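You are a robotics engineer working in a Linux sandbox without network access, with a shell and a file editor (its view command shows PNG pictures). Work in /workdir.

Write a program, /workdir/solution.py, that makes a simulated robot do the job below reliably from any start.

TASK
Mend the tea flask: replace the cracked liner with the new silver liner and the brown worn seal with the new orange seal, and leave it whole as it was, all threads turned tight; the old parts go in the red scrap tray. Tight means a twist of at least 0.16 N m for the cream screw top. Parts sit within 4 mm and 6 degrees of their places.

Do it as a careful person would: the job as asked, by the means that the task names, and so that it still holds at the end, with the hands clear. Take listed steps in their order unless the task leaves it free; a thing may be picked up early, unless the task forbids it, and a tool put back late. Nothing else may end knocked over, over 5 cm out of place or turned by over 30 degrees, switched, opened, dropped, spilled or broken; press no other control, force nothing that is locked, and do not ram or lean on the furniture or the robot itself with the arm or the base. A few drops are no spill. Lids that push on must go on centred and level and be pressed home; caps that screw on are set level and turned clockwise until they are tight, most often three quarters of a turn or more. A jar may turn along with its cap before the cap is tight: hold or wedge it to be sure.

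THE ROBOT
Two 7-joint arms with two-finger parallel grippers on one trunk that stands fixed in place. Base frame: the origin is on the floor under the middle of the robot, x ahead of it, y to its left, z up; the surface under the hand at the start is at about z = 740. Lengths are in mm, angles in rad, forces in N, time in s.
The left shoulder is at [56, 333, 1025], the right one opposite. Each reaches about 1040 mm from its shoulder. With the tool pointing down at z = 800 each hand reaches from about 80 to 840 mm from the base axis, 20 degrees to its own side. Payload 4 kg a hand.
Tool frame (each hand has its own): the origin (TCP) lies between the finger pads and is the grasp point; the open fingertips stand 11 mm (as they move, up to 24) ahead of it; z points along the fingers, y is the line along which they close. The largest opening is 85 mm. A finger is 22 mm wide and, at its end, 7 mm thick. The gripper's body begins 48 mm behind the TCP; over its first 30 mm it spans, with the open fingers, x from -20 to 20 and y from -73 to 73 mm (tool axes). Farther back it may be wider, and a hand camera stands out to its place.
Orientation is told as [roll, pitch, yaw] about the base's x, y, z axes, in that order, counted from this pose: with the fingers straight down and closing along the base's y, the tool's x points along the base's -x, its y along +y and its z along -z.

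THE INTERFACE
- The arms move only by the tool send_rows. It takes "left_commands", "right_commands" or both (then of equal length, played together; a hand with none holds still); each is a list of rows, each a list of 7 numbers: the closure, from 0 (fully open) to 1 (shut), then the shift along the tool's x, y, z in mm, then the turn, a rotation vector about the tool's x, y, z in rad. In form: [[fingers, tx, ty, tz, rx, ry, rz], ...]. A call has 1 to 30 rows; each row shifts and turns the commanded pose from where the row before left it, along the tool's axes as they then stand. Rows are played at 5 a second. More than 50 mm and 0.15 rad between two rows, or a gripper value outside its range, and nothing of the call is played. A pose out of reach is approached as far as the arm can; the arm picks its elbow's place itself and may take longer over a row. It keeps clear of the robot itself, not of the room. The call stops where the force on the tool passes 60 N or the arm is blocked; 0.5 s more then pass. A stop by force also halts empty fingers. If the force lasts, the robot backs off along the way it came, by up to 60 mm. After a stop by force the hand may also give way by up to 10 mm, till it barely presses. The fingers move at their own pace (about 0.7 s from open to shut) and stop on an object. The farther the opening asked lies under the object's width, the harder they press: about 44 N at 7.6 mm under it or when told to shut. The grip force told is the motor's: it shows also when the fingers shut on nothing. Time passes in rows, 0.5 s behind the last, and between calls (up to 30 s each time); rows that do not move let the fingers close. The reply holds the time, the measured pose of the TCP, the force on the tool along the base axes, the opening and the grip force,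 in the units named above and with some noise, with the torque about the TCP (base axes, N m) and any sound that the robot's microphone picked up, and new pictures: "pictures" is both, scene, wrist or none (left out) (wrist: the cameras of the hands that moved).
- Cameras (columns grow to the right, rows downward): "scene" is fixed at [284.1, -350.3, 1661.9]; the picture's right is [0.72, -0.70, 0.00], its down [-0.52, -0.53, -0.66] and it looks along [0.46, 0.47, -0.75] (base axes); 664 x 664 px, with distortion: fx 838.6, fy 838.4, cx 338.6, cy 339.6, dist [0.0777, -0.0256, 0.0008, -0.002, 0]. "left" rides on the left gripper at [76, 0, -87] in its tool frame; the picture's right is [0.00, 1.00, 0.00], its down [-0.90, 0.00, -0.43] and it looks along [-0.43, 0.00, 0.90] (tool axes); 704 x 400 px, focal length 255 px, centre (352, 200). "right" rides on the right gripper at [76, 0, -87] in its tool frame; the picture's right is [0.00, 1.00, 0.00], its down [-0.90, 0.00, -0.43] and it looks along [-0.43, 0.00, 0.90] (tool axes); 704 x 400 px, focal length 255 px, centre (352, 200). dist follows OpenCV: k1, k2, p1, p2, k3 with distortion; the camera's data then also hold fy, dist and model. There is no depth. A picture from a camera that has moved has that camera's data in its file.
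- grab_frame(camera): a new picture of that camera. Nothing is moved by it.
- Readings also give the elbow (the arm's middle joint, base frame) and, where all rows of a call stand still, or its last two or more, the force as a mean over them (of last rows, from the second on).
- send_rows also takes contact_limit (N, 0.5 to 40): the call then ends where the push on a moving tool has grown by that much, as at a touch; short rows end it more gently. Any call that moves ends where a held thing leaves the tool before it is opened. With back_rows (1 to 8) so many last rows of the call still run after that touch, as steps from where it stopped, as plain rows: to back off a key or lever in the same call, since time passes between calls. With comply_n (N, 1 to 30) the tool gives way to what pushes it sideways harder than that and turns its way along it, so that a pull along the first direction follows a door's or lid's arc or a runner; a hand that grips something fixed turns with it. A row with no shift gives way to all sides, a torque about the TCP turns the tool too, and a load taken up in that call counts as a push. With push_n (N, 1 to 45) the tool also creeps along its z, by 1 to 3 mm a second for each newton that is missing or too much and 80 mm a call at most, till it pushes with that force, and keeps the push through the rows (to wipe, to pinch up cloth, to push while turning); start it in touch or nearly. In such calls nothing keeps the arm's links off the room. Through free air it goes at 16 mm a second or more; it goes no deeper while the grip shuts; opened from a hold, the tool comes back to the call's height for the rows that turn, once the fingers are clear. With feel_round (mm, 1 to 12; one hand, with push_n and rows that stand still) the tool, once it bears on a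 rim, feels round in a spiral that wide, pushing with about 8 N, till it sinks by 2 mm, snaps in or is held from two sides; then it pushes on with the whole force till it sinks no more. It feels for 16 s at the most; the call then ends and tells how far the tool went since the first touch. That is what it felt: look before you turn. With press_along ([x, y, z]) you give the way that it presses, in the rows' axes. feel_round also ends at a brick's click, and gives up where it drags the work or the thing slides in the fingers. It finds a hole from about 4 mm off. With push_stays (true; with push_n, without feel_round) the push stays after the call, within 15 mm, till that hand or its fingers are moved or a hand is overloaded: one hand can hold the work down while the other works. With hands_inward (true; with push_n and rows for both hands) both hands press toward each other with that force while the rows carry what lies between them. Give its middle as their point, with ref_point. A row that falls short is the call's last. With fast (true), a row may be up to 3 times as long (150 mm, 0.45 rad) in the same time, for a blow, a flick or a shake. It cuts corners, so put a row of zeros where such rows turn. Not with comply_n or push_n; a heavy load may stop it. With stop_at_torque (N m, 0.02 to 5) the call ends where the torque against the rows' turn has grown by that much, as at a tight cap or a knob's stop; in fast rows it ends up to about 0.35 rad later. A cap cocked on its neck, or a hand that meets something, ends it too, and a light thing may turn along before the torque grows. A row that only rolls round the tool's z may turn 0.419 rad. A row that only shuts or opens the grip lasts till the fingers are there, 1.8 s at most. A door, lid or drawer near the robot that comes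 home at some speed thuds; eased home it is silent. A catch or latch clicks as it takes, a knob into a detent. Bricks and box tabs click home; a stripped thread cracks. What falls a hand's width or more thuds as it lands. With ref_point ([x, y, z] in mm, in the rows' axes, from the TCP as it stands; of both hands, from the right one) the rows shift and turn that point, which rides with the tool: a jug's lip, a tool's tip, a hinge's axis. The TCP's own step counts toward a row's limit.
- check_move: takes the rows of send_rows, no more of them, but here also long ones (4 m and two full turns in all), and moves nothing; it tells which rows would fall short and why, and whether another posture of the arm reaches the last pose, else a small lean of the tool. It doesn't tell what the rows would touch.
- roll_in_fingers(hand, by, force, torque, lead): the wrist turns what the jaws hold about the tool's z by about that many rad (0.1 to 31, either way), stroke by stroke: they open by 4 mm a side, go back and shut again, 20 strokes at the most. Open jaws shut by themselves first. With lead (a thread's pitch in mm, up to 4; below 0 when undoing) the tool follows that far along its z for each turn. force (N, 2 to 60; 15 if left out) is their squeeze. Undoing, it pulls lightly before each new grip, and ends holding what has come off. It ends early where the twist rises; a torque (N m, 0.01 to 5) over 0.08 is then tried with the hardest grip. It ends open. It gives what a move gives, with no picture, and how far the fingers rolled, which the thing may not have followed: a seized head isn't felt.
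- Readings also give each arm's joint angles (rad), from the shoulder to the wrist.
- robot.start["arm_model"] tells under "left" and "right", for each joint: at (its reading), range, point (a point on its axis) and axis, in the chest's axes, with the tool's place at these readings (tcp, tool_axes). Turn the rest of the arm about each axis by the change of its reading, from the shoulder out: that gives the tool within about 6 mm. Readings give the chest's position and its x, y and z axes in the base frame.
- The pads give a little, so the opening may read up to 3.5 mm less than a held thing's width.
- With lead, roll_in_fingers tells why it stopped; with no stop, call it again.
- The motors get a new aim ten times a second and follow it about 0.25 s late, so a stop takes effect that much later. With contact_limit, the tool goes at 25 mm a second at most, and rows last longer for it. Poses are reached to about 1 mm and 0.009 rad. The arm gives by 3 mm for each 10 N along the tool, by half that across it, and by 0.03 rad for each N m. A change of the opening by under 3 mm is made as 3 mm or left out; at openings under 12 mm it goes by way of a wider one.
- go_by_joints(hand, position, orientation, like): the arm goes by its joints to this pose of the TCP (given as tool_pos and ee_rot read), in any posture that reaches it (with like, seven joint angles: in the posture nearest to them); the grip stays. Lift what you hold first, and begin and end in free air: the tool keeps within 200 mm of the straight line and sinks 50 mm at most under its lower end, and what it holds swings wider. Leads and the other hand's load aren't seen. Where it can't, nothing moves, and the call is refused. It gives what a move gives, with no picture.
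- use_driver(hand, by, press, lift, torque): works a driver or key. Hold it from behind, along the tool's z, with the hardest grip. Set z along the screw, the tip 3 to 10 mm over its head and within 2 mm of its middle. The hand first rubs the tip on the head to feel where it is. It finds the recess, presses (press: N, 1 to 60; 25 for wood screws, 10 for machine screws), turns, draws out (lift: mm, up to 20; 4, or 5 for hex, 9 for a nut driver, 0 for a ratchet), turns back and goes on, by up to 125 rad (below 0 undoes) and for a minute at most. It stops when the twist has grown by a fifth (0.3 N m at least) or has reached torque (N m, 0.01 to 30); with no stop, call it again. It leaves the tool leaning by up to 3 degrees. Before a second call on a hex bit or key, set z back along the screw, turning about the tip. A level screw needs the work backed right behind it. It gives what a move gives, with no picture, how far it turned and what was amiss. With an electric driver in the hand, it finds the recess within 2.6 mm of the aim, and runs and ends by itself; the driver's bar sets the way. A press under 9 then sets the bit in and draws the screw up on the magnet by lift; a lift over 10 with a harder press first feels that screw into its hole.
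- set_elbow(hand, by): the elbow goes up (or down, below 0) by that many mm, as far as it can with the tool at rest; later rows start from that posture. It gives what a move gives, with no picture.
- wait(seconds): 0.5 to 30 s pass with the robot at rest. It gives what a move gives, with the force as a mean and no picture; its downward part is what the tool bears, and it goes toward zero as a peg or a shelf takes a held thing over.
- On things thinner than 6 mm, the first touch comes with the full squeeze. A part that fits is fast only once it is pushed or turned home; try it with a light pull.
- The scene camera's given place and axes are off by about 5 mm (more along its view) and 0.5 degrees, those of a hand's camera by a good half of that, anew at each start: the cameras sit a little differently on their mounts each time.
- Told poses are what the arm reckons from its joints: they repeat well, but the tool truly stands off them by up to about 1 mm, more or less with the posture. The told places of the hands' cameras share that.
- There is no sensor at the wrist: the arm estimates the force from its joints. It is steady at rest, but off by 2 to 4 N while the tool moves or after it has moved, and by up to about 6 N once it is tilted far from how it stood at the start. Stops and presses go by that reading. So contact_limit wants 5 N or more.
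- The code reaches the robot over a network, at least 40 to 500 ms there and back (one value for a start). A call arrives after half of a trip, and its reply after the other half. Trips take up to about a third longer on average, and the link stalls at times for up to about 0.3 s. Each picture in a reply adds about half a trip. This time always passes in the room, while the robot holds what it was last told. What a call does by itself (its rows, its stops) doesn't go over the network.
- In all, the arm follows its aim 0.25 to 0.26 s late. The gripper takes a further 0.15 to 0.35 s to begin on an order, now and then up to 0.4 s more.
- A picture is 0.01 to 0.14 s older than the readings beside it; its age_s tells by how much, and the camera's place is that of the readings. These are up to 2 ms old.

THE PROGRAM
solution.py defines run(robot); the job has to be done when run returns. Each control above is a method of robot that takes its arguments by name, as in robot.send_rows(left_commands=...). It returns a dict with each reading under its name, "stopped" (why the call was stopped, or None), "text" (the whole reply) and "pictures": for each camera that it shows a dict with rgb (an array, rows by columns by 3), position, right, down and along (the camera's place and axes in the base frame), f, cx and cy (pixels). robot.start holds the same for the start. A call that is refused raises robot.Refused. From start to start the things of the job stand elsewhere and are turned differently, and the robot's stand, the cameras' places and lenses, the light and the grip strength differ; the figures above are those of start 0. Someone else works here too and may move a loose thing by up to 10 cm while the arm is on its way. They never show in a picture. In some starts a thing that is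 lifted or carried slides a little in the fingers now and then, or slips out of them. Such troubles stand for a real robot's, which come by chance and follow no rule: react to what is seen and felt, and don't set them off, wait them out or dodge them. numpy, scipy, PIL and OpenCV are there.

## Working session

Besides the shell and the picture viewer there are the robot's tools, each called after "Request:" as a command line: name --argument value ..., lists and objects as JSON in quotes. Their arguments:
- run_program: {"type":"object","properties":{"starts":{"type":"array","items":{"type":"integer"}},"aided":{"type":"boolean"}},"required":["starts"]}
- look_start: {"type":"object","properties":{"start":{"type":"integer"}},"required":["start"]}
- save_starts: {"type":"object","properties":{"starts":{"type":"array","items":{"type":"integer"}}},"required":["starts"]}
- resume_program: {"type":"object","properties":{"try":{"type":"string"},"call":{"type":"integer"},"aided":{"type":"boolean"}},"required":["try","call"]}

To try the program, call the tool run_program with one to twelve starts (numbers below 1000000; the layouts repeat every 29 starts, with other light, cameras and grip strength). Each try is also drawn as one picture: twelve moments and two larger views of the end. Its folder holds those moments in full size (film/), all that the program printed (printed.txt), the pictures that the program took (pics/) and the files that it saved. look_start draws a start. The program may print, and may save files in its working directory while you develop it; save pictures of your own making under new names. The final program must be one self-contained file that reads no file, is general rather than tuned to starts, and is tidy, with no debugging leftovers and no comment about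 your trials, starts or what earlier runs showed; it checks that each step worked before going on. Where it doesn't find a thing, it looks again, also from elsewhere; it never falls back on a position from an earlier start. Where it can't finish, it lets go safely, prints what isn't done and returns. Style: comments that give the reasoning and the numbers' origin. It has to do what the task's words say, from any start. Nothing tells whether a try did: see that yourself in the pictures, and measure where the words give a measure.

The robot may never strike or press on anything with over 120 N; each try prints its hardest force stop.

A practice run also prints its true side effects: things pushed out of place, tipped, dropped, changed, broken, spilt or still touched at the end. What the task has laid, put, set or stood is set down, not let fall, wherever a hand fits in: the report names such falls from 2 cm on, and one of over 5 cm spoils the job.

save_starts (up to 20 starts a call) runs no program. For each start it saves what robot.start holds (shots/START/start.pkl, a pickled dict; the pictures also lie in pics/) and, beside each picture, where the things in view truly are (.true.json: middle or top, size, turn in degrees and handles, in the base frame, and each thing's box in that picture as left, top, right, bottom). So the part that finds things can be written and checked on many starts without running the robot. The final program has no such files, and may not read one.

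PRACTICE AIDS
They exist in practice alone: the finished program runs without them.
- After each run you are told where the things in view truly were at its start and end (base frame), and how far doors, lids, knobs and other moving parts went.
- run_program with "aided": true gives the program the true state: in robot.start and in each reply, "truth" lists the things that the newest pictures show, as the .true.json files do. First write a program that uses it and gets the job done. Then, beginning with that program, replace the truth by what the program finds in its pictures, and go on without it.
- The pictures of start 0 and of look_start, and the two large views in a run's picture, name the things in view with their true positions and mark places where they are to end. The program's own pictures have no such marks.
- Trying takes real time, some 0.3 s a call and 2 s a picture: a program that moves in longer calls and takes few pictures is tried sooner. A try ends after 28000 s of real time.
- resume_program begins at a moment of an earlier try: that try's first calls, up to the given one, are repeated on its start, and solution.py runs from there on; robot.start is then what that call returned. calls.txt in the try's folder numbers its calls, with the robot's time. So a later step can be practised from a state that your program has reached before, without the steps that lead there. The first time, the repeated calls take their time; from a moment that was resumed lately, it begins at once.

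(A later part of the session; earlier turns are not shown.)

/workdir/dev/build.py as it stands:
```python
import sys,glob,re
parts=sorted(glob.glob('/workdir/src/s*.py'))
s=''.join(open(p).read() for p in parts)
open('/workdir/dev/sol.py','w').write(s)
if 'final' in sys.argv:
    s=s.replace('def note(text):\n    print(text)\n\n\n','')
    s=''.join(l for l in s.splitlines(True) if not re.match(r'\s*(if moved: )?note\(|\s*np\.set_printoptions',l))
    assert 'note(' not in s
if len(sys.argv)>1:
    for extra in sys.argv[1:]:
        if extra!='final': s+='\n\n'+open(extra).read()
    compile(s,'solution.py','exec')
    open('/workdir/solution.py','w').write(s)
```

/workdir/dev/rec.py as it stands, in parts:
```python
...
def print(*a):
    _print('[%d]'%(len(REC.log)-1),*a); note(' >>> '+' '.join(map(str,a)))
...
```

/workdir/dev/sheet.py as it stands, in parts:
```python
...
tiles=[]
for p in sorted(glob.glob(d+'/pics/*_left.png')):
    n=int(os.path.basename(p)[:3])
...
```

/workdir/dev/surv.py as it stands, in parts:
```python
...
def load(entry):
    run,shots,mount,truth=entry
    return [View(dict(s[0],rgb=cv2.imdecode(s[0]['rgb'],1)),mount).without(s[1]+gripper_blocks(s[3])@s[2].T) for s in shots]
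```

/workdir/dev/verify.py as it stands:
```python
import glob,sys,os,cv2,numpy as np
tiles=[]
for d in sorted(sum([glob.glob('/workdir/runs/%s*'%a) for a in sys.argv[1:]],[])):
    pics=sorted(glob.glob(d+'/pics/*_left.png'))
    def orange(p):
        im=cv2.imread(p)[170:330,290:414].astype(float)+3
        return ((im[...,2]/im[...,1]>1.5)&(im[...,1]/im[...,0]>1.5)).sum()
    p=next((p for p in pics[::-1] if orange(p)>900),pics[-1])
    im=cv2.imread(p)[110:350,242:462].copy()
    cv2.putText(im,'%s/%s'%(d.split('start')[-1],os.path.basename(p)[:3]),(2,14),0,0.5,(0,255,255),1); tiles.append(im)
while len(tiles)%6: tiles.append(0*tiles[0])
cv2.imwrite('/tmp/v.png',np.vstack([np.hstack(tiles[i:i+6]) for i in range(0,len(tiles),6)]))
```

View /tmp/v.png

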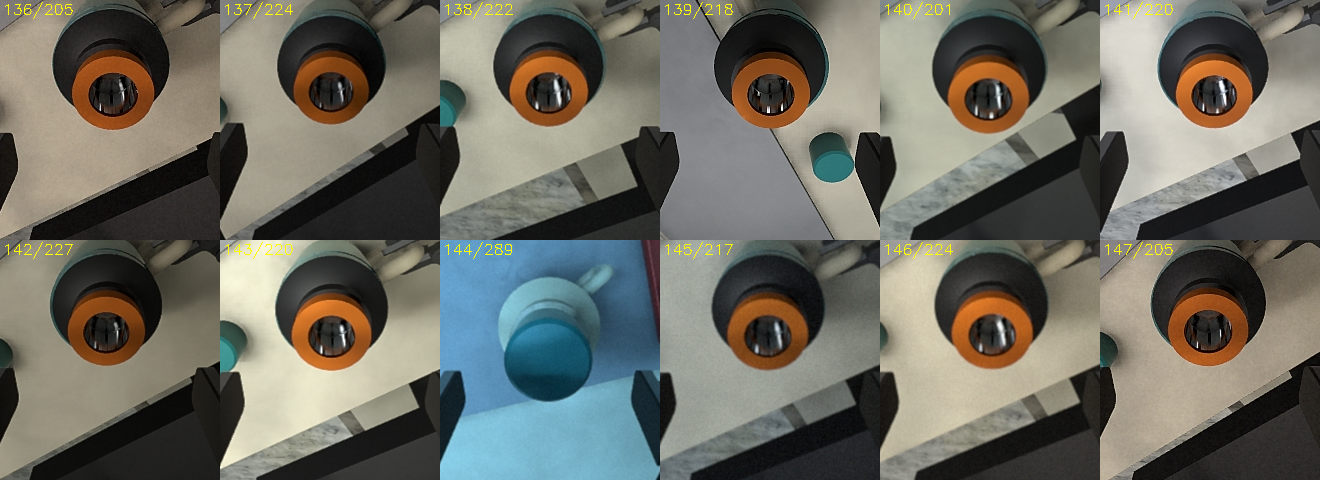

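```bash
cd /workdir; cat dev/lg.py | head -30; python3 - <<'E'
import sys; sys.path.insert(0,'/workdir/dev')
class Refused(Exception): pass
import pickle,numpy as np
np.set_printoptions(precision=2,suppress=True)
log=pickle.load(open('/workdir/runs/049_start142/log.pkl','rb'))
for n,kw,r in log[:8]:
    print(n,{k:(np.array(v) if 'commands' not in k else len(v)) for k,v in kw.items()})
    if isinstance(r,dict): print('    R',r['right_tool_pos'],r['right_ee_rot'],r['right_joint angles'],'\n    L',r['left_tool_pos'],r['left_joint angles'])
E
cut -c1-120 runs/049_start144/notes.txt | grep -v "in hand" | head -100
```

```text
import sys; sys.path.insert(0,'/workdir/dev')
from ov import *
def loadlog(run):
    d=glob.glob('/workdir/runs/%s'%run)[0] if '/' not in run else run
    log=pickle.load(open(d+'/log.pkl','rb'))
    for n,kw,r in log:
        if isinstance(r,dict):
            for k,v in (r.get('pictures') or {}).items():
                v['rgb']=cv2.imdecode(v['rgb'],cv2.IMREAD_UNCHANGED)
    return log
def shots(log,hand='left'):
    out=[];last={};truth={}
    for i,(n,kw,r) in enumerate(log):
        if not isinstance(r,dict): continue
        if hand+'_tool_pos' in r: last=r
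        for t in r.get('truth') or []: truth[t['name']]=t
        if hand in (r.get('pictures') or {}):
            out.append((r['pictures'][hand],np.array(last[hand+'_tool_pos']),rot(last[hand+'_ee_rot']),last[hand+'_gripper_width'],i,dict(truth),last))
    return out
def views(log,mount=None,only=None):
    S=shots(log); out=[]
    if mount is None: mount=np.median([find_mount(*s[:3]) for s in S[1:4]],0)
    for k,(pic,p,A,w,i,truth,last) in enumerate(S):
        if only is not None and i not in only: continue
        v=View(pic,mount).without(p+gripper_blocks(w)@A.T); v.call=i; v.truth=truth; v.read=last; v.p=p; v.A=A; v.mount=mount; out.append(v)
    return out
def alltruth(log):
    T={}
    for n,_,r in log:
        if isinstance(r,dict):
start {}
    R [455.7, -66.2, 1121.9] [-0.002, 0.0, -0.002] [0.405, 0.415, -0.312, 1.108, 0.126, 1.637, 2.456] 
    L [363.3, 281.8, 1176.3] [-1.119, 0.319, -1.723, 1.426, 0.321, 1.756, 2.59]
send_rows {'right_commands': 9}
    R [380.0, -359.6, 1130.1] [0.004, 0.002, -0.684] [-0.115, 0.017, -0.014, 1.573, -0.003, 1.553, 2.559] 
    L [363.3, 281.7, 1176.3] [-1.119, 0.319, -1.723, 1.426, 0.321, 1.756, 2.59]
go_by_joints {'hand': array('right', dtype='<U5'), 'position': array([ 420., -330., 1080.]), 'orientation': array([ 0.  ,  1.22, -1.57]), 'like': array([ 0.09,  1.07,  0.  ,  2.1 ,  1.47, -1.22,  0.03])}
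send_rows {'left_commands': 7}
    R [379.9, -359.8, 1130.2] [0.002, 0.002, -0.682] [-0.115, 0.017, -0.014, 1.573, -0.002, 1.553, 2.559] 
    L [363.4, 282.0, 1060.0] [-1.11, 0.375, -1.662, 1.784, 0.379, 1.407, 2.519]
send_rows {'right_commands': 2}
    R [379.8, -360.1, 1130.4] [-0.002, 0.002, -0.684] [-0.113, 0.019, -0.016, 1.569, 0.002, 1.557, 2.555] 
    L [363.4, 282.0, 1060.2] [-1.112, 0.375, -1.663, 1.784, 0.379, 1.407, 2.519]
go_by_joints {'hand': array('right', dtype='<U5'), 'position': array([ 420., -330., 1080.]), 'orientation': array([ 0.  ,  1.22, -1.57]), 'like': array([ 0.09,  1.07,  0.  ,  2.1 ,  1.47, -1.22,  0.03])}
    R [420.1, -330.0, 1080.2] [0.012, 1.216, -1.564] [-0.592, 0.541, 0.133, 1.712, 2.262, -1.859, -0.628] 
    L [363.4, 282.1, 1060.2] [-1.112, 0.375, -1.663, 1.784, 0.379, 1.407, 2.519]
go_by_joints {'hand': array('left', dtype='<U4'), 'position': array([ 540.,  560., 1110.]), 'orientation': array([0.  , 0.45, 3.14]), 'like': array([-0.59,  0.25,  0.  ,  1.46, -0.28,  1.06,  0.68])}
    R [420.1, -330.0, 1080.1] [0.012, 1.216, -1.564] [-0.592, 0.541, 0.133, 1.712, 2.262, -1.859, -0.628] 
    L [540.0, 560.0, 1110.4] [-0.609, 0.25, -0.026, 1.459, -0.269, 1.066, 0.674]
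send_rows {'left_commands': 2}
    R [420.1, -329.9, 1080.1] [0.012, 1.216, -1.564] [-0.592, 0.541, 0.133, 1.712, 2.262, -1.859, -0.628] 
    L [539.8, 559.7, 1109.2] [-0.609, 0.251, -0.026, 1.463, -0.269, 1.063, 0.675]
[0 0s]== find the things
[9 28s]   board 0.64
[9 28s]   flask 0.67 at [699.  128.2 748.3] [0. 0. 1.]
[9 28s]   new seal 0.86 at [653.7 468.7 748.7] [0. 0. 1.]
[9 28s]   new liner 0.45 at [749.3 315.2 748.7] [-0. -0.  1.]
[9 28s]== find room to work
[9 28s]   workplace [475.3 120.5 740. ] -1.57
[9 28s]== stand the new liner up
[9 28s]== take the cup off
[11 39s]   flask 0.67 at [699.8 128.9 748.6] [ 0. -0.  1.]
[11 39s]   cup 0.79 at [700.1 128.5 921.2] [0. 0. 1.]
[21 57s]   landed True [ 0.1  0.3 -1.8]
[24 60s]   cup 0.69 at [510.5 319.9 739.4] [ 0. -0.  1.]
[24 60s]== get hold of the flask
[26 64s]   flask 0.67 at [699.6 129.1 748.5] [ 0. -0.  1.]
[36 82s]   landed True [ 0.3 -0.8 -1.6]
[39 85s]   flask 0.62 at [475.  120.5 739.4] [ 0. -0.  1.]
[44 98s]== take the screw top off
[47 101s]   flask 0.53 at [473.8 120.  739.6] [ 0. -0.  1.]
[47 101s]   screw top 0.55 at [474.3 119.8 850.7] [ 0. -0.  1.]
[50 179s]   None | -13.073 [ 0.3  0.2 10.7] 80.8
[52 182s]   pull -0.9 -0.4
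[62 200s]   landed True [ 0.5 -0.7 -0.3]
[65 204s]   screw top 0.48 at [485.7 469.4 739.6] [0. 0. 1.]
[65 204s]== scrap the worn seal
[68 210s]   flask 0.65 at [473.5 120.3 739.2] [ 0. -0.  1.]
[68 210s]   worn seal 0.63 at [474.4 120.4 894. ] [ 0. -0.  1.]
[78 225s]   landed True [ 0.3 -0.7 -1.6]
[82 229s]   worn seal 0.79 at [611.4 243.4 748.8] [0. 0. 1.]
[85 233s]   worn seal 0.83 at [611.3 244.2 748.7] [ 0. -0.  1.]
[95 250s]   landed True [ 0.6  0.3 -0.6]
[98 252s]   worn seal 0.72 at [726.  -86.4 752.6] [0. 0. 1.]
[98 252s]== take the collar off
[101 258s]   flask 0.71 at [473.9 119.9 739. ] [ 0. -0.  1.]
[101 258s]   collar 0.65 at [474.6 119.9 863.4] [-0. -0.  1.]
[111 278s]   landed True [ 1.1 -0.1 -1.5]
[114 281s]   collar 0.81 at [510.3 644.8 739.3] [0. 0. 1.]
[114 281s]== scrap the cracked liner
[117 288s]   flask 0.65 at [473.7 120.2 739.6] [ 0. -0.  1.]
[117 288s]   cracked liner 0.74 at [474.6 119.9 745.3] [ 0. -0.  1.]
[127 307s]   landed True [ 0.2  0.2 -1.3]
[130 310s]   cracked liner 0.70 at [636.4 -62.9 752.9] [ 0. -0.  1.]
[130 310s]== put the new liner in
[130 310s]   off [275.4 195.    3.1] lean 0.1
[132 315s]   new liner 0.48 at [749.5 314.  748.7] [ 0. -0.  1.]
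[139 328s]   flask 0.74 at [473.9 120.  739.9] [0. 0. 1.]
[145 342s]   landed True [-0.1 -0.4 -0.3]
[148 344s]   flask 0.62 at [474.3 119.8 739.9] [-0.  0.  1.]
[148 344s]   new liner 0.67 at [473.5 120.  745.9] [ 0. -0.  1.]
[148 344s]   off [-0.8  0.2 -0. ] lean 0.0
[148 344s]== put the collar back
[148 344s]   off [  36.1  525.1 -125.7] lean 0.1
[151 351s]   collar 0.80 at [510.4 644.7 739.2] [0. 0. 1.]
[158 365s]   flask 0.75 at [475.6 119.7 740.1] [-0.  0.  1.]
[158 365s]   mouth [-1.9  0.2  5.9] 0.85
[163 375s]   landed True [ 0.5 -0.1 -0.9]
[166 377s]   flask 0.69 at [473.6 120.1 739.4] [ 0. -0.  1.]
[166 377s]   collar 0.58 at [473.7 120.3 863.3] [ 0. -0.  1.]
[166 377s]   off [ 0.1  0.1 -1.1] lean 0.3
[166 377s]== fit the new seal
[169 384s]   new seal 0.90 at [655.7 468.6 748.7] [0. 0. 1.]
[176 396s]   flask 0.82 at [473.8 120.4 738.8] [-0. -0.  1.]
[176 396s]   mouth [-0.4 -0.5  6.2] 0.73
[181 403s]   landed True [ 0.6 -0.3  0.4]
[185 407s]   flask 0.72 at [473.5 120.1 739.4] [ 0. -0.  1.]
[185 407s]   new seal 0.85 at [473.4 120.6 895. ] [-0. -0.  1.]
[185 407s]   off [-0.2  0.4 -0.4] lean 1.6
[189 414s]   pressed [ 1.3 -0.8 -0.3]
[192 416s]   flask 0.71 at [473.2 119.7 739.5] [0. 0. 1.]
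[192 416s]   new seal 0.85 at [473.5 120.3 895.2] [-0. -0.  1.]
[192 416s]   off [ 0.2  0.6 -0.2] lean 0.9
[192 416s]== screw the top on tight
[192 416s]   off [  12.7  349.8 -111.9] lean 0.2
[194 421s]   screw top 0.48 at [485.5 469.4 739.7] [0. 0. 1.]
[201 434s]   flask 0.90 at [472.2 120.1 739.7] [0. 0. 1.]
[206 444s]   landed True [ 1.3 -0.2  7.4]
[209 447s]   flask 0.55 at [473.5 120.4 739.7] [ 0. -0.  1.]
[209 447s]   screw top 0.57 at [473.9 120.  858.3] [ 0. -0.  1.]
[209 447s]   off [ 0.6 -0.5  6.6] lean 0.3
[211 449s]   flask 0.55 at [473.3 120.4 740. ] [ 0. -0.  1.]
[211 449s]   screw top 0.56 at [473.8 120.  858.4] [ 0. -0.  1.]
[214 516s]   the twist at the wrist rose to the torque asked for 80.8
[216 520s]   stopped in row 3 (left hand): the torque grew by the amount asked; the commanded pose is now the measured o
[219 523s]   flask 0.39 at [480.7 119.1 739.7] [-0.  0.  1.]
[219 523s]   screw top 0.41 at [480.7 119.2 850.9] [-0.  0.  1.]
[219 523s]   off [-0.   0.2 -0.8] lean 0.1
[219 523s]== let the flask go
[222 531s]== stand the flask back
[225 539s]   flask 0.60 at [478.3 120.  739.5] [ 0. -0.  1.]
[235 556s]   landed True [ 0.9 -0.4 -0.9]
[238 559s]   flask 0.67 at [700.2 128.  748.5] [ 0. -0.  1.]
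[238 559s]== put the cup on
[238 559s]   off [-189.6  191.9 -184. ] lean 0.0
[240 563s]   cup 0.69 at [510.5 320.3 739.6] [ 0. -0.  1.]
[247 575s]   flask 0.59 at [700.8 128.4 748.3] [ 0. -0.  1.]
[252 584s]   landed True [-0.1 -0.1 -1.5]
[255 587s]   flask 0.67 at [700.8 127.5 748.7] [0. 0. 1.]
[255 587s]   cup 0.78 at [700.5 129.  921.1] [0. 0. 1.]
[255 587s]   off [-0.1  1.6 -2.6] lean 0.6
[255 587s] >>> The flask is mended.
```

```bash
cd /workdir; cat dev/slips.py; grep -l "left the tool" runs/*/printed.txt runs/*/notes.txt 2>/dev/null | sed 's/runs.//;s/\/.*//' | sort -u | tr '\n' ' '; ls runs | wc -l; df -h /workdir | tail -1
```

```text
import sys; sys.path.insert(0,'/workdir/dev')
from lg import *
np.set_printoptions(precision=0,suppress=True)
for d in sorted(sum([glob.glob('/workdir/runs/%s*'%a) for a in sys.argv[1:]],[])):
    try:
        if 'left the tool' not in open(d+'/notes.txt').read(): continue
        log=pickle.load(open(d+'/log.pkl','rb'))
    except FileNotFoundError: continue
    for i,(n,kw,r) in enumerate(log):
        if isinstance(r,dict) and 'left the tool' in (r.get('stopped') or ''):
            k=i-1
            while 'left_tool_pos' not in log[k][2]: k-=1
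            q=log[k][2]; p=np.array(q['left_tool_pos'])
            ts=[t for t in q.get('truth') or [] if 'centre' in t]
            t=min(ts,key=lambda t:np.linalg.norm(np.array(t['centre'])-p)) if ts else {}
            after=[(u['centre'],u.get('tilt')) for j in range(i,min(i+5,len(log))) for u in log[j][2].get('truth') or [] if u['name']==t.get('name')]
            print(d[-11:],i,r['stopped'][11:17],'of',len(kw.get('left_commands',[])),'from',p,'to',np.array(r['left_tool_pos']),t.get('name'),t.get('centre'),'->',after[-1:], [l for l in r['text'].split('\n') if 'heard' in l])
014_start0 021_start0 028_start0 028_start1 028_start2 030_start0 031_start26 032_start9 036_start16 036_start22 036_start27 040_start47 042_start61 042_start67 043_start65 043_start67 043_start94 044_start94 046_start113 046_start117 048_start128 048_start130 173
/dev/vda        252G  8.4G   73G  11% /
```

```bash
cd /workdir; python3 - <<'E'
import re
s=open('dev/lg.py').read()
if 'class Refused' not in s:
    s=s.replace("def loadlog","import __main__\nclass Refused(Exception): pass\n__main__.Refused=Refused\ndef loadlog",1); open('dev/lg.py','w').write(s)
E
python3 dev/slips.py 03 04 2>&1 | cut -c1-220; grep -h "Trouble" runs/046_start11[37]/printed.txt
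```

```text
/032_start9 172 row 11 of 24 from [639. 580. 799.] to [499. 326. 824.] new orange seal [632.0, 597.0, 777.0] -> [([516.0, 372.0, 754.0], 15)] []
036_start16 241 row 5  of 17 from [480. 298. 798.] to [564. 244. 824.] teal flask cup [480.0, 299.0, 782.0] -> [([497.0, 278.0, 763.0], 0)] []
036_start22 112 row 26 of 26 from [525.  87. 925.] to [512. 583. 808.] black collar [525.0, 87.0, 899.0] -> [([510.0, 580.0, 754.0], 0)] []
036_start27 195 row 1  of 1 from [467.  59. 932.] to [467.  59. 932.] new orange seal [479.0, 80.0, 907.0] -> [([478.0, 82.0, 908.0], 16)] []
040_start47 158 row 7  of 23 from [612. 592. 799.] to [539. 438. 800.] new orange seal [604.0, 608.0, 776.0] -> [([562.0, 511.0, 756.0], 0)] []
042_start61 108 row 18 of 23 from [292. 149. 788.] to [591. -98. 833.] brown worn seal [292.0, 148.0, 766.0] -> [([556.0, -112.0, 756.0], 180)] []
042_start67 18 row 5  of 24 from [384. 595. 797.] to [391. 537. 840.] new silver liner [396.0, 596.0, 797.0] -> [([393.0, 526.0, 777.0], 90)] []
042_start67 129 row 4  of 15 from [424.  50. 949.] to [ 455.   48. 1014.] black stopper [424.0, 49.0, 961.0] -> [([428.0, 72.0, 944.0], 6)] []
042_start67 143 row 4  of 15 from [423.  69. 944.] to [ 432.   70. 1013.] black stopper [426.0, 69.0, 955.0] -> [([433.0, 73.0, 944.0], 6)] []
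042_start67 156 row 4  of 14 from [430.  69. 944.] to [ 469.   56. 1013.] black stopper [432.0, 70.0, 956.0] -> [([439.0, 78.0, 944.0], 7)] []
042_start67 170 row 5  of 14 from [435.  74. 944.] to [ 496.   51. 1013.] black stopper [437.0, 75.0, 956.0] -> [([440.0, -10.0, 830.0], 77)] []
043_start65 105 row 1  of 1 from [638. 362. 776.] to [636. 363. 777.] brown worn seal [639.0, 363.0, 756.0] -> [([641.0, 361.0, 756.0], 0)] []
043_start67 200 row 8  of 16 from [391. 371. 829.] to [367. 185. 866.] black stopper [391.0, 372.0, 842.0] -> [([367.0, 199.0, 822.0], 0)] []
043_start94 92 row 4  of 4 from [459.  70. 951.] to [459.  70. 970.] black stopper [444.0, 62.0, 956.0] -> [([458.0, 70.0, 948.0], 13)] []
044_start94 170 row 7  of 12 from [514. 283. 914.] to [ 479.  206. 1034.] new silver liner [515.0, 283.0, 839.0] -> [([491.0, 225.0, 820.0], 0)] []
48_start128 230 row 9  of 9 from [449.  74. 941.] to [603. 198. 950.] None None -> [] []
48_start130 126 row 5  of 17 from [515.  81. 924.] to [ 516.   77. 1048.] None None -> [] []
Trouble: stopped in row 7 (left hand): the held thing left the tool; the commanded pose is now the measured one
Trouble: stopped in row 6 (left hand): the held thing left the tool; the commanded pose is now the measured one
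```

```bash
cd /workdir; python3 dev/build.py final; python3 dev/lint.py; cp solution.py dev/final_v2.py; diff dev/final_v1.py solution.py; wc -l solution.py; grep -n "open(\|pickle\|note(" solution.py
```

```text
1731 lines
826c826,827
<     """The board is bluer than the table around it. Its first side points away from the robot."""
---
>     """The board is bluer than the table around it, by 0.1 and more. Its first side points away
>     from the robot."""
830,832c831,834
<     contrast, board = best_rectangle((blue * seen).sum(0) / np.maximum(seen.sum(0), 1), (280, 800),
<                                      np.radians(np.arange(-30, 30.1, 0.5)), rim=30)
<     return board if contrast > 0.04 else None
---
>     # Ground that no view shows counts as half board.
>     evidence = ((np.clip(blue / 0.1, 0, 1) * seen).sum(0) + 0.05) / (seen.sum(0) + 0.1)
>     contrast, board = best_rectangle(evidence, (280, 800), np.radians(np.arange(-30, 30.1, 0.5)), rim=30)
>     return board if contrast > 0.3 else None
850c852,853
<     """How far from start the table reaches along way: up to the first long straight edge."""
---
>     """How far from start the table is seen to reach along way: up to the first long straight
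>     edge, or to the end of the pictures."""
853,854c856,859
<     scores = score(*np.sum([view.agreement(*line, np.outer(steps, way)) for view in views], axis=0))
<     return steps[np.argmax(scores > max(0.3, 0.6 * scores.max()))] if scores.max() > 0.3 else steps[-1]
---
>     match, seen = np.sum([view.agreement(*line, np.outer(steps, way)) for view in views], axis=0)
>     scores = score(match, seen)
>     ends = (scores > max(0.3, 0.6 * scores.max())) | (seen < 0.3) | (steps == steps[-1])
>     return steps[ends.argmax()]
1308c1313
<             self.hand.rise(-4)
---
>             self.hand.rise(-6)
1402c1407
< HELPER_OPENING = 50.0                # 18 mm to spare on either side of the handle
---
> HELPER_OPENING = 60.0                # 23 mm to spare on either side of the handle
1505c1510,1511
<             costs = apart(spots, SHOULDER["left"])
---
>             far = apart(spots, SHOULDER["left"])
>             costs = (far - far.min()) / 100
1508c1514,1516
<                 other, gap = spots[costs.argmin()], 85
---
>                 other, gap = spots[far.argmin()], 85
>                 # The fingers go below the tray's rim with it, and need room there to open.
>                 costs += (min(tray.size) / 2 - tray.inset(spots)) / 15
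1511c1519
<             return Goal(spots, (costs - costs.min()) / 100 + np.maximum(gap - apart(spots, other), 0) / 3)
---
>             return Goal(spots, costs + np.maximum(gap - apart(spots, other), 0) / 3)
1663c1671,1672
<         if not (down and self.seated(seal, seal.proud)):
---
>         # Once down it is centred on the liner, which has 3.2 mm of play; the camera adds 2 mm.
>         if not (down and self.seated(seal, seal.proud, aside=5.2)):
1730 solution.py
```

Request:
run_program --starts '[148,149,150,151,152,153,154,155,156,157,158,159]'

```text
start 148: the program ran to its end; ended at 691 s after 276 calls; force stops 0; side effects: none; picture: runs/050_start148/film.png
truly, at the start (base frame, mm): teal tea flask middle [611.0, 104.0, 811.0], turned -40.0 degrees; new silver liner middle [375.0, 359.0, 777.0], turned 90.0 degrees; new orange seal middle [682.0, 299.0, 756.0], turned 4.0 degrees; teal flask cup middle [593.0, 120.0, 947.0], turned -40.0 degrees; cream screw top middle [593.0, 120.0, 903.0], turned -40.0 degrees; scrap top [616.0, -232.0, 753.0], turned -90.0 degrees; red scrap tray middle [616.0, -232.0, 764.0], turned -90.0 degrees; grey painted board middle [618.0, 72.0, 744.0], turned -90.0 degrees
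truly, at the end (base frame, mm): teal tea flask middle [612.0, 105.0, 811.0], turned -40.0 degrees; teal flask cup middle [594.0, 120.0, 947.0], turned -33.0 degrees; cream screw top middle [593.0, 120.0, 903.0], turned 136.0 degrees; cracked liner middle [561.0, -221.0, 833.0], turned -110.0 degrees; brown worn seal middle [650.0, -233.0, 760.0], turned -121.0 degrees; scrap top [617.0, -233.0, 753.0], turned -90.0 degrees; grey painted board middle [618.0, 72.0, 744.0], turned -90.0 degrees; red scrap tray middle [617.0, -233.0, 764.0], turned -90.0 degrees; flask leaflet middle [857.0, 351.0, 873.0], turned -90.0 degrees
The flask is mended.

start 149: the program ran to its end; ended at 555 s after 255 calls; force stops 0; side effects: none; picture: runs/050_start149/film.png
truly, at the start (base frame, mm): teal tea flask middle [647.0, 18.0, 811.0], turned -43.0 degrees; new silver liner middle [647.0, 314.0, 829.0], turned -143.0 degrees; new orange seal middle [677.0, 183.0, 756.0], turned -41.0 degrees; teal flask cup middle [629.0, 34.0, 947.0], turned -43.0 degrees; cream screw top middle [629.0, 34.0, 903.0], turned -43.0 degrees; scrap top [654.0, -193.0, 753.0], turned -90.0 degrees
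truly, at the end (base frame, mm): teal tea flask middle [646.0, 18.0, 811.0], turned -44.0 degrees; teal flask cup middle [630.0, 35.0, 947.0], turned -42.0 degrees; cream screw top middle [629.0, 35.0, 903.0], turned 135.0 degrees; cracked liner middle [599.0, -178.0, 833.0], turned -98.0 degrees; brown worn seal middle [692.0, -193.0, 760.0], turned -115.0 degrees; scrap top [655.0, -194.0, 753.0], turned -90.0 degrees; grey painted board middle [652.0, 112.0, 744.0], turned -90.0 degrees; red scrap tray middle [655.0, -194.0, 764.0], turned -90.0 degrees
The flask is mended.

start 150: the program ran to its end; ended at 546 s after 240 calls; force stops 0; side effects: none; picture: runs/050_start150/film.png
truly, at the start (base frame, mm): teal tea flask middle [682.0, 256.0, 811.0], turned -65.0 degrees; new silver liner middle [757.0, 464.0, 829.0], turned -121.0 degrees; new orange seal middle [643.0, 478.0, 756.0], turned -73.0 degrees; teal flask cup middle [672.0, 277.0, 947.0], turned -65.0 degrees; cream screw top middle [672.0, 277.0, 903.0], turned -65.0 degrees; scrap top [691.0, 35.0, 753.0], turned -124.0 degrees; red scrap tray middle [691.0, 35.0, 764.0], turned -124.0 degrees
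truly, at the end (base frame, mm): teal tea flask middle [683.0, 255.0, 811.0], turned -64.0 degrees; teal flask cup middle [673.0, 277.0, 947.0], turned -64.0 degrees; cream screw top middle [672.0, 277.0, 903.0], turned 116.0 degrees; cracked liner middle [634.0, 50.0, 833.0], turned -82.0 degrees; brown worn seal middle [714.0, 38.0, 760.0], turned -149.0 degrees; scrap top [692.0, 34.0, 753.0], turned -124.0 degrees; grey painted board middle [721.0, 144.0, 744.0], turned -90.0 degrees; red scrap tray middle [692.0, 34.0, 764.0], turned -124.0 degrees; flask leaflet middle [958.0, 423.0, 873.0], turned -90.0 degrees
The flask is mended.

start 151: the program ran to its end; ended at 647 s after 254 calls; force stops 0; side effects: none; picture: runs/050_start151/film.png
truly, at the start (base frame, mm): teal tea flask middle [680.0, 158.0, 811.0], turned -49.0 degrees; new silver liner middle [712.0, 350.0, 829.0], turned 55.0 degrees; new orange seal middle [712.0, 503.0, 756.0], turned -88.0 degrees; teal flask cup middle [664.0, 177.0, 947.0], turned -49.0 degrees; cream screw top middle [664.0, 177.0, 903.0], turned -49.0 degrees; scrap top [655.0, -185.0, 753.0], turned -90.0 degrees
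truly, at the end (base frame, mm): teal tea flask middle [681.0, 159.0, 811.0], turned -50.0 degrees; teal flask cup middle [665.0, 177.0, 947.0], turned -49.0 degrees; cream screw top middle [665.0, 177.0, 903.0], turned 128.0 degrees; cracked liner middle [598.0, -166.0, 833.0], turned -100.0 degrees; brown worn seal middle [688.0, -187.0, 760.0], turned -127.0 degrees; scrap top [656.0, -186.0, 753.0], turned -90.0 degrees; grey painted board middle [655.0, 120.0, 744.0], turned -90.0 degrees; flask leaflet middle [891.0, 400.0, 873.0], turned -90.0 degrees; red scrap tray middle [656.0, -186.0, 764.0], turned -90.0 degrees
The flask is mended.

start 152: the program ran to its end; ended at 601 s after 272 calls; force stops 0; side effects: none; picture: runs/050_start152/film.png
truly, at the start (base frame, mm): teal tea flask middle [717.0, 197.0, 811.0], turned -50.0 degrees; new silver liner middle [484.0, 454.0, 777.0], turned 95.0 degrees; new orange seal middle [758.0, 425.0, 756.0], turned -21.0 degrees; teal flask cup middle [701.0, 216.0, 947.0], turned -50.0 degrees; cream screw top middle [701.0, 216.0, 903.0], turned -50.0 degrees; scrap top [727.0, -144.0, 753.0], turned -92.0 degrees
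truly, at the end (base frame, mm): teal tea flask middle [717.0, 198.0, 811.0], turned -48.0 degrees; teal flask cup middle [700.0, 216.0, 947.0], turned -49.0 degrees; cream screw top middle [700.0, 216.0, 903.0], turned 132.0 degrees; cracked liner middle [672.0, -126.0, 833.0], turned -98.0 degrees; brown worn seal middle [769.0, -142.0, 760.0], turned -61.0 degrees; scrap top [730.0, -147.0, 753.0], turned -92.0 degrees; grey painted board middle [735.0, 161.0, 744.0], turned -92.0 degrees; flask leaflet middle [979.0, 434.0, 873.0], turned -92.0 degrees
The flask is mended.

start 153: the program ran to its end; ended at 593 s after 239 calls; force stops 0; side effects: none; picture: runs/050_start153/film.png
truly, at the start (base frame, mm): teal tea flask middle [600.0, 168.0, 811.0], turned -113.0 degrees; new silver liner middle [592.0, 629.0, 829.0], turned -81.0 degrees; new orange seal middle [644.0, 500.0, 756.0], turned 96.0 degrees; teal flask cup middle [609.0, 190.0, 947.0], turned -113.0 degrees; cream screw top middle [609.0, 190.0, 903.0], turned -113.0 degrees; scrap top [613.0, -69.0, 753.0], turned -94.0 degrees; red scrap tray middle [613.0, -69.0, 764.0], turned -94.0 degrees
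truly, at the end (base frame, mm): teal tea flask middle [600.0, 167.0, 811.0], turned -114.0 degrees; teal flask cup middle [610.0, 189.0, 947.0], turned -116.0 degrees; cream screw top middle [610.0, 189.0, 903.0], turned 60.0 degrees; cracked liner middle [562.0, -48.0, 833.0], turned -82.0 degrees; brown worn seal middle [651.0, -74.0, 760.0], turned -149.0 degrees; scrap top [614.0, -69.0, 753.0], turned -94.0 degrees; grey painted board middle [636.0, 235.0, 744.0], turned -94.0 degrees; red scrap tray middle [614.0, -69.0, 764.0], turned -94.0 degrees
The flask is mended.

start 154: the program ran to its end; ended at 625 s after 256 calls; force stops 0; side effects: none; picture: runs/050_start154/film.png
truly, at the start (base frame, mm): teal tea flask middle [593.0, 405.0, 811.0], turned -125.0 degrees; new silver liner middle [396.0, 595.0, 778.0], turned -88.0 degrees; new orange seal middle [632.0, 597.0, 756.0], turned -102.0 degrees; teal flask cup middle [607.0, 425.0, 947.0], turned -125.0 degrees; cream screw top middle [607.0, 425.0, 903.0], turned -125.0 degrees; scrap top [671.0, 193.0, 753.0], turned 78.0 degrees
truly, at the end (base frame, mm): teal tea flask middle [593.0, 405.0, 811.0], turned -125.0 degrees; teal flask cup middle [608.0, 425.0, 947.0], turned -91.0 degrees; cream screw top middle [607.0, 425.0, 903.0], turned 55.0 degrees; cracked liner middle [618.0, 206.0, 833.0], turned -66.0 degrees; brown worn seal middle [706.0, 187.0, 760.0], turned -132.0 degrees; scrap top [671.0, 193.0, 753.0], turned 78.0 degrees; grey painted board middle [669.0, 302.0, 744.0], turned -88.0 degrees; red scrap tray middle [671.0, 193.0, 764.0], turned 78.0 degrees; flask leaflet middle [893.0, 592.0, 873.0], turned -88.0 degrees
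The flask is mended.

start 155: the program ran to its end; ended at 576 s after 255 calls; force stops 0; side effects: none; picture: runs/050_start155/film.png
truly, at the start (base frame, mm): teal tea flask middle [586.0, 155.0, 811.0], turned -117.0 degrees; new silver liner middle [593.0, 357.0, 829.0], turned -57.0 degrees; new orange seal middle [588.0, 472.0, 756.0], turned 20.0 degrees; teal flask cup middle [597.0, 176.0, 947.0], turned -117.0 degrees; cream screw top middle [597.0, 176.0, 903.0], turned -117.0 degrees; scrap top [656.0, -117.0, 753.0], turned -91.0 degrees; red scrap tray middle [656.0, -117.0, 764.0], turned -91.0 degrees
truly, at the end (base frame, mm): teal tea flask middle [587.0, 155.0, 811.0], turned -117.0 degrees; teal flask cup middle [598.0, 176.0, 947.0], turned -118.0 degrees; cream screw top middle [598.0, 176.0, 903.0], turned 63.0 degrees; cracked liner middle [602.0, -96.0, 833.0], turned -93.0 degrees; brown worn seal middle [692.0, -117.0, 760.0], turned -89.0 degrees; scrap top [656.0, -117.0, 753.0], turned -91.0 degrees; grey painted board middle [661.0, 188.0, 744.0], turned -91.0 degrees; red scrap tray middle [656.0, -117.0, 764.0], turned -91.0 degrees
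The flask is mended.

start 156: the program ran to its end; ended at 593 s after 259 calls; force stops 0; side effects: none; picture: runs/050_start156/film.png
truly, at the start (base frame, mm): teal tea flask middle [662.0, 163.0, 811.0], turned -71.0 degrees; new silver liner middle [625.0, 360.0, 829.0], turned -14.0 degrees; new orange seal middle [533.0, 344.0, 756.0], turned -107.0 degrees; teal flask cup middle [655.0, 186.0, 947.0], turned -71.0 degrees; cream screw top middle [655.0, 186.0, 903.0], turned -71.0 degrees; scrap top [717.0, -226.0, 753.0], turned -85.0 degrees; red scrap tray middle [717.0, -226.0, 764.0], turned -85.0 degrees
truly, at the end (base frame, mm): teal tea flask middle [662.0, 163.0, 811.0], turned -71.0 degrees; teal flask cup middle [653.0, 185.0, 947.0], turned -31.0 degrees; cream screw top middle [654.0, 186.0, 903.0], turned 108.0 degrees; cracked liner middle [661.0, -216.0, 833.0], turned -86.0 degrees; brown worn seal middle [755.0, -227.0, 760.0], turned -50.0 degrees; scrap top [718.0, -226.0, 753.0], turned -85.0 degrees; grey painted board middle [692.0, 78.0, 744.0], turned -85.0 degrees; flask leaflet middle [904.0, 377.0, 873.0], turned -85.0 degrees
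The flask is mended.

start 157: the program ran to its end; ended at 623 s after 297 calls; force stops 0; side effects: none; picture: runs/050_start157/film.png
truly, at the start (base frame, mm): teal tea flask middle [599.0, 173.0, 811.0], turned -98.0 degrees; new silver liner middle [717.0, 461.0, 829.0], turned -176.0 degrees; new orange seal middle [612.0, 357.0, 756.0], turned 46.0 degrees; teal flask cup middle [602.0, 197.0, 947.0], turned -98.0 degrees; cream screw top middle [602.0, 197.0, 903.0], turned -98.0 degrees; scrap top [660.0, -186.0, 753.0], turned -90.0 degrees
truly, at the end (base frame, mm): teal tea flask middle [598.0, 173.0, 811.0], turned -98.0 degrees; teal flask cup middle [602.0, 197.0, 947.0], turned -97.0 degrees; cream screw top middle [602.0, 197.0, 903.0], turned 83.0 degrees; cracked liner middle [603.0, -170.0, 833.0], turned -97.0 degrees; brown worn seal middle [695.0, -185.0, 760.0], turned -143.0 degrees; scrap top [661.0, -186.0, 753.0], turned -90.0 degrees; grey painted board middle [658.0, 119.0, 744.0], turned -90.0 degrees; flask leaflet middle [893.0, 401.0, 873.0], turned -90.0 degrees; red scrap tray middle [661.0, -186.0, 764.0], turned -90.0 degrees
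The flask is mended.

start 158: the program ran to its end; ended at 607 s after 239 calls; force stops 0; side effects: none; picture: runs/050_start158/film.png
truly, at the start (base frame, mm): teal tea flask middle [723.0, 390.0, 811.0], turned -54.0 degrees; new silver liner middle [772.0, 611.0, 829.0], turned -140.0 degrees; new orange seal middle [589.0, 490.0, 756.0], turned -36.0 degrees; teal flask cup middle [708.0, 409.0, 947.0], turned -54.0 degrees; cream screw top middle [708.0, 409.0, 903.0], turned -54.0 degrees; scrap top [640.0, -51.0, 753.0], turned -97.0 degrees; red scrap tray middle [640.0, -51.0, 764.0], turned -97.0 degrees
truly, at the end (base frame, mm): teal tea flask middle [723.0, 390.0, 811.0], turned -54.0 degrees; teal flask cup middle [710.0, 410.0, 947.0], turned -53.0 degrees; cream screw top middle [709.0, 410.0, 903.0], turned 125.0 degrees; cracked liner middle [586.0, -28.0, 833.0], turned -88.0 degrees; brown worn seal middle [669.0, -55.0, 760.0], turned -167.0 degrees; scrap top [641.0, -52.0, 753.0], turned -97.0 degrees; flask leaflet middle [942.0, 503.0, 873.0], turned -97.0 degrees; grey painted board middle [675.0, 252.0, 744.0], turned -97.0 degrees
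The flask is mended.

start 159: the program ran to its end; ended at 573 s after 256 calls; force stops 0; side effects: none; picture: runs/050_start159/film.png
truly, at the start (base frame, mm): teal tea flask middle [670.0, 77.0, 811.0], turned -103.0 degrees; new silver liner middle [765.0, 330.0, 829.0], turned 2.0 degrees; new orange seal middle [659.0, 432.0, 756.0], turned -47.0 degrees; teal flask cup middle [675.0, 101.0, 947.0], turned -103.0 degrees; cream screw top middle [675.0, 101.0, 903.0], turned -103.0 degrees; scrap top [752.0, -144.0, 753.0], turned -88.0 degrees
truly, at the end (base frame, mm): teal tea flask middle [670.0, 77.0, 811.0], turned -103.0 degrees; teal flask cup middle [676.0, 101.0, 947.0], turned -101.0 degrees; cream screw top middle [675.0, 101.0, 903.0], turned 75.0 degrees; cracked liner middle [696.0, -129.0, 833.0], turned -98.0 degrees; brown worn seal middle [785.0, -145.0, 760.0], turned -132.0 degrees; scrap top [753.0, -145.0, 753.0], turned -88.0 degrees; grey painted board middle [744.0, 160.0, 744.0], turned -88.0 degrees; red scrap tray middle [753.0, -145.0, 764.0], turned -88.0 degrees
The flask is mended.
```

```bash
cd /workdir; python3 dev/verify.py 050; cat dev/sheet.py; cat runs/050_start157/printed.txt; ls runs/050_start157/pics | tr '\n' ' ' | sed 's/_left.png//g;s/[0-9]*_[a-z]*.json//g' | cut -c1-700; echo; ls runs/050_start156/pics | tr '\n' ' ' | sed 's/_left.png//g;s/[0-9]*_[a-z]*.json//g' | cut -c1-700
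```

```text
import glob,sys,os,cv2,numpy as np
d=glob.glob('/workdir/runs/%s'%sys.argv[1])[0]; a,b=int(sys.argv[2]),int(sys.argv[3]); out=sys.argv[4]; crop=len(sys.argv)>5
tiles=[]
for p in sorted(glob.glob(d+'/pics/*_left.png')):
    n=int(os.path.basename(p)[:3])
    if a<=n<=b:
        im=cv2.imread(p); im=im[100:360,222:482].copy() if crop else cv2.resize(im,(264,150),interpolation=cv2.INTER_AREA)
        cv2.putText(im,str(n),(2,14),0,0.5,(0,255,255),1); tiles.append(im)
while len(tiles)%5: tiles.append(0*tiles[0])
cv2.imwrite(out,np.vstack([np.hstack(tiles[i:i+5]) for i in range(0,len(tiles),5)]))
The flask is mended.
 000  000_right.png  000_scene.png  007  009  012  015  021  024  031  034  040  042  050  054  059  069  074  080  084  090  092  100  103  109  111  118  121  127  129  136  139  144  147  153  156  161  163  166  172  176  181  183  185  192  194  200  203  209  211  218  220  226  229  235  237  239  246  266  268  273  275  277  284  286  295  301  307  309  315  317  322  324  326  333 

 000  000_right.png  000_scene.png  007  009  012  015  021  024  031  034  040  043  050  054  059  069  074  080  084  090  092  100  104  109  113  119  126  131  133  140  143  149  151  158  160  165  168  170  176  180  185  187  189  196  199  204  207  209  216  223  226  231  233  235  242  244  253  259  265  267  273  275  277  282  285  287  293 
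```

View /tmp/v.png

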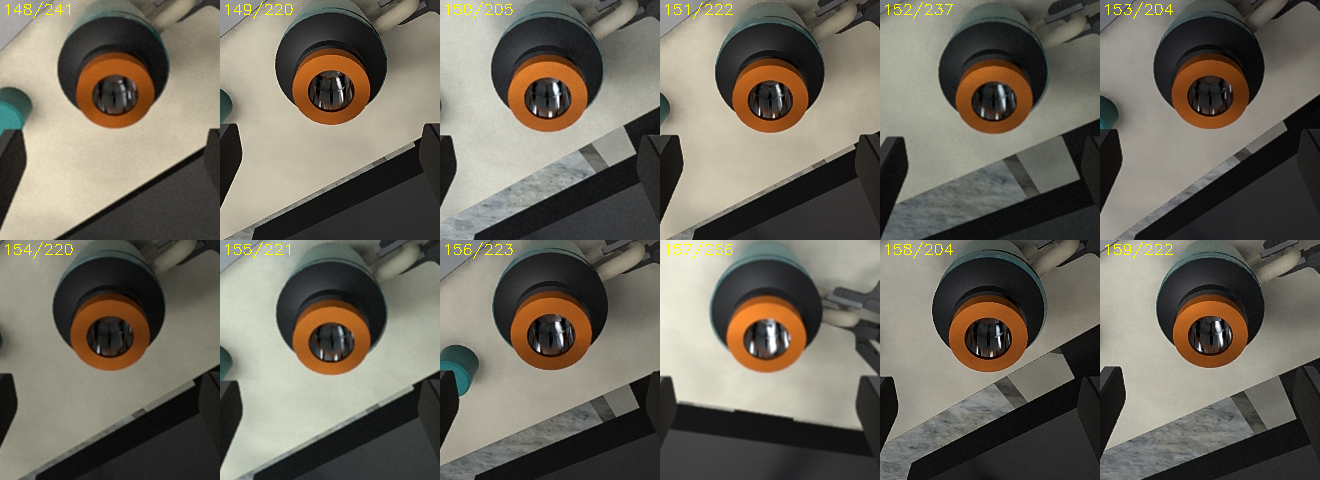

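```bash
cd /workdir; python3 dev/sheet.py 050_start157 190 268 /tmp/s.png crop
```

```text
(no output)
```

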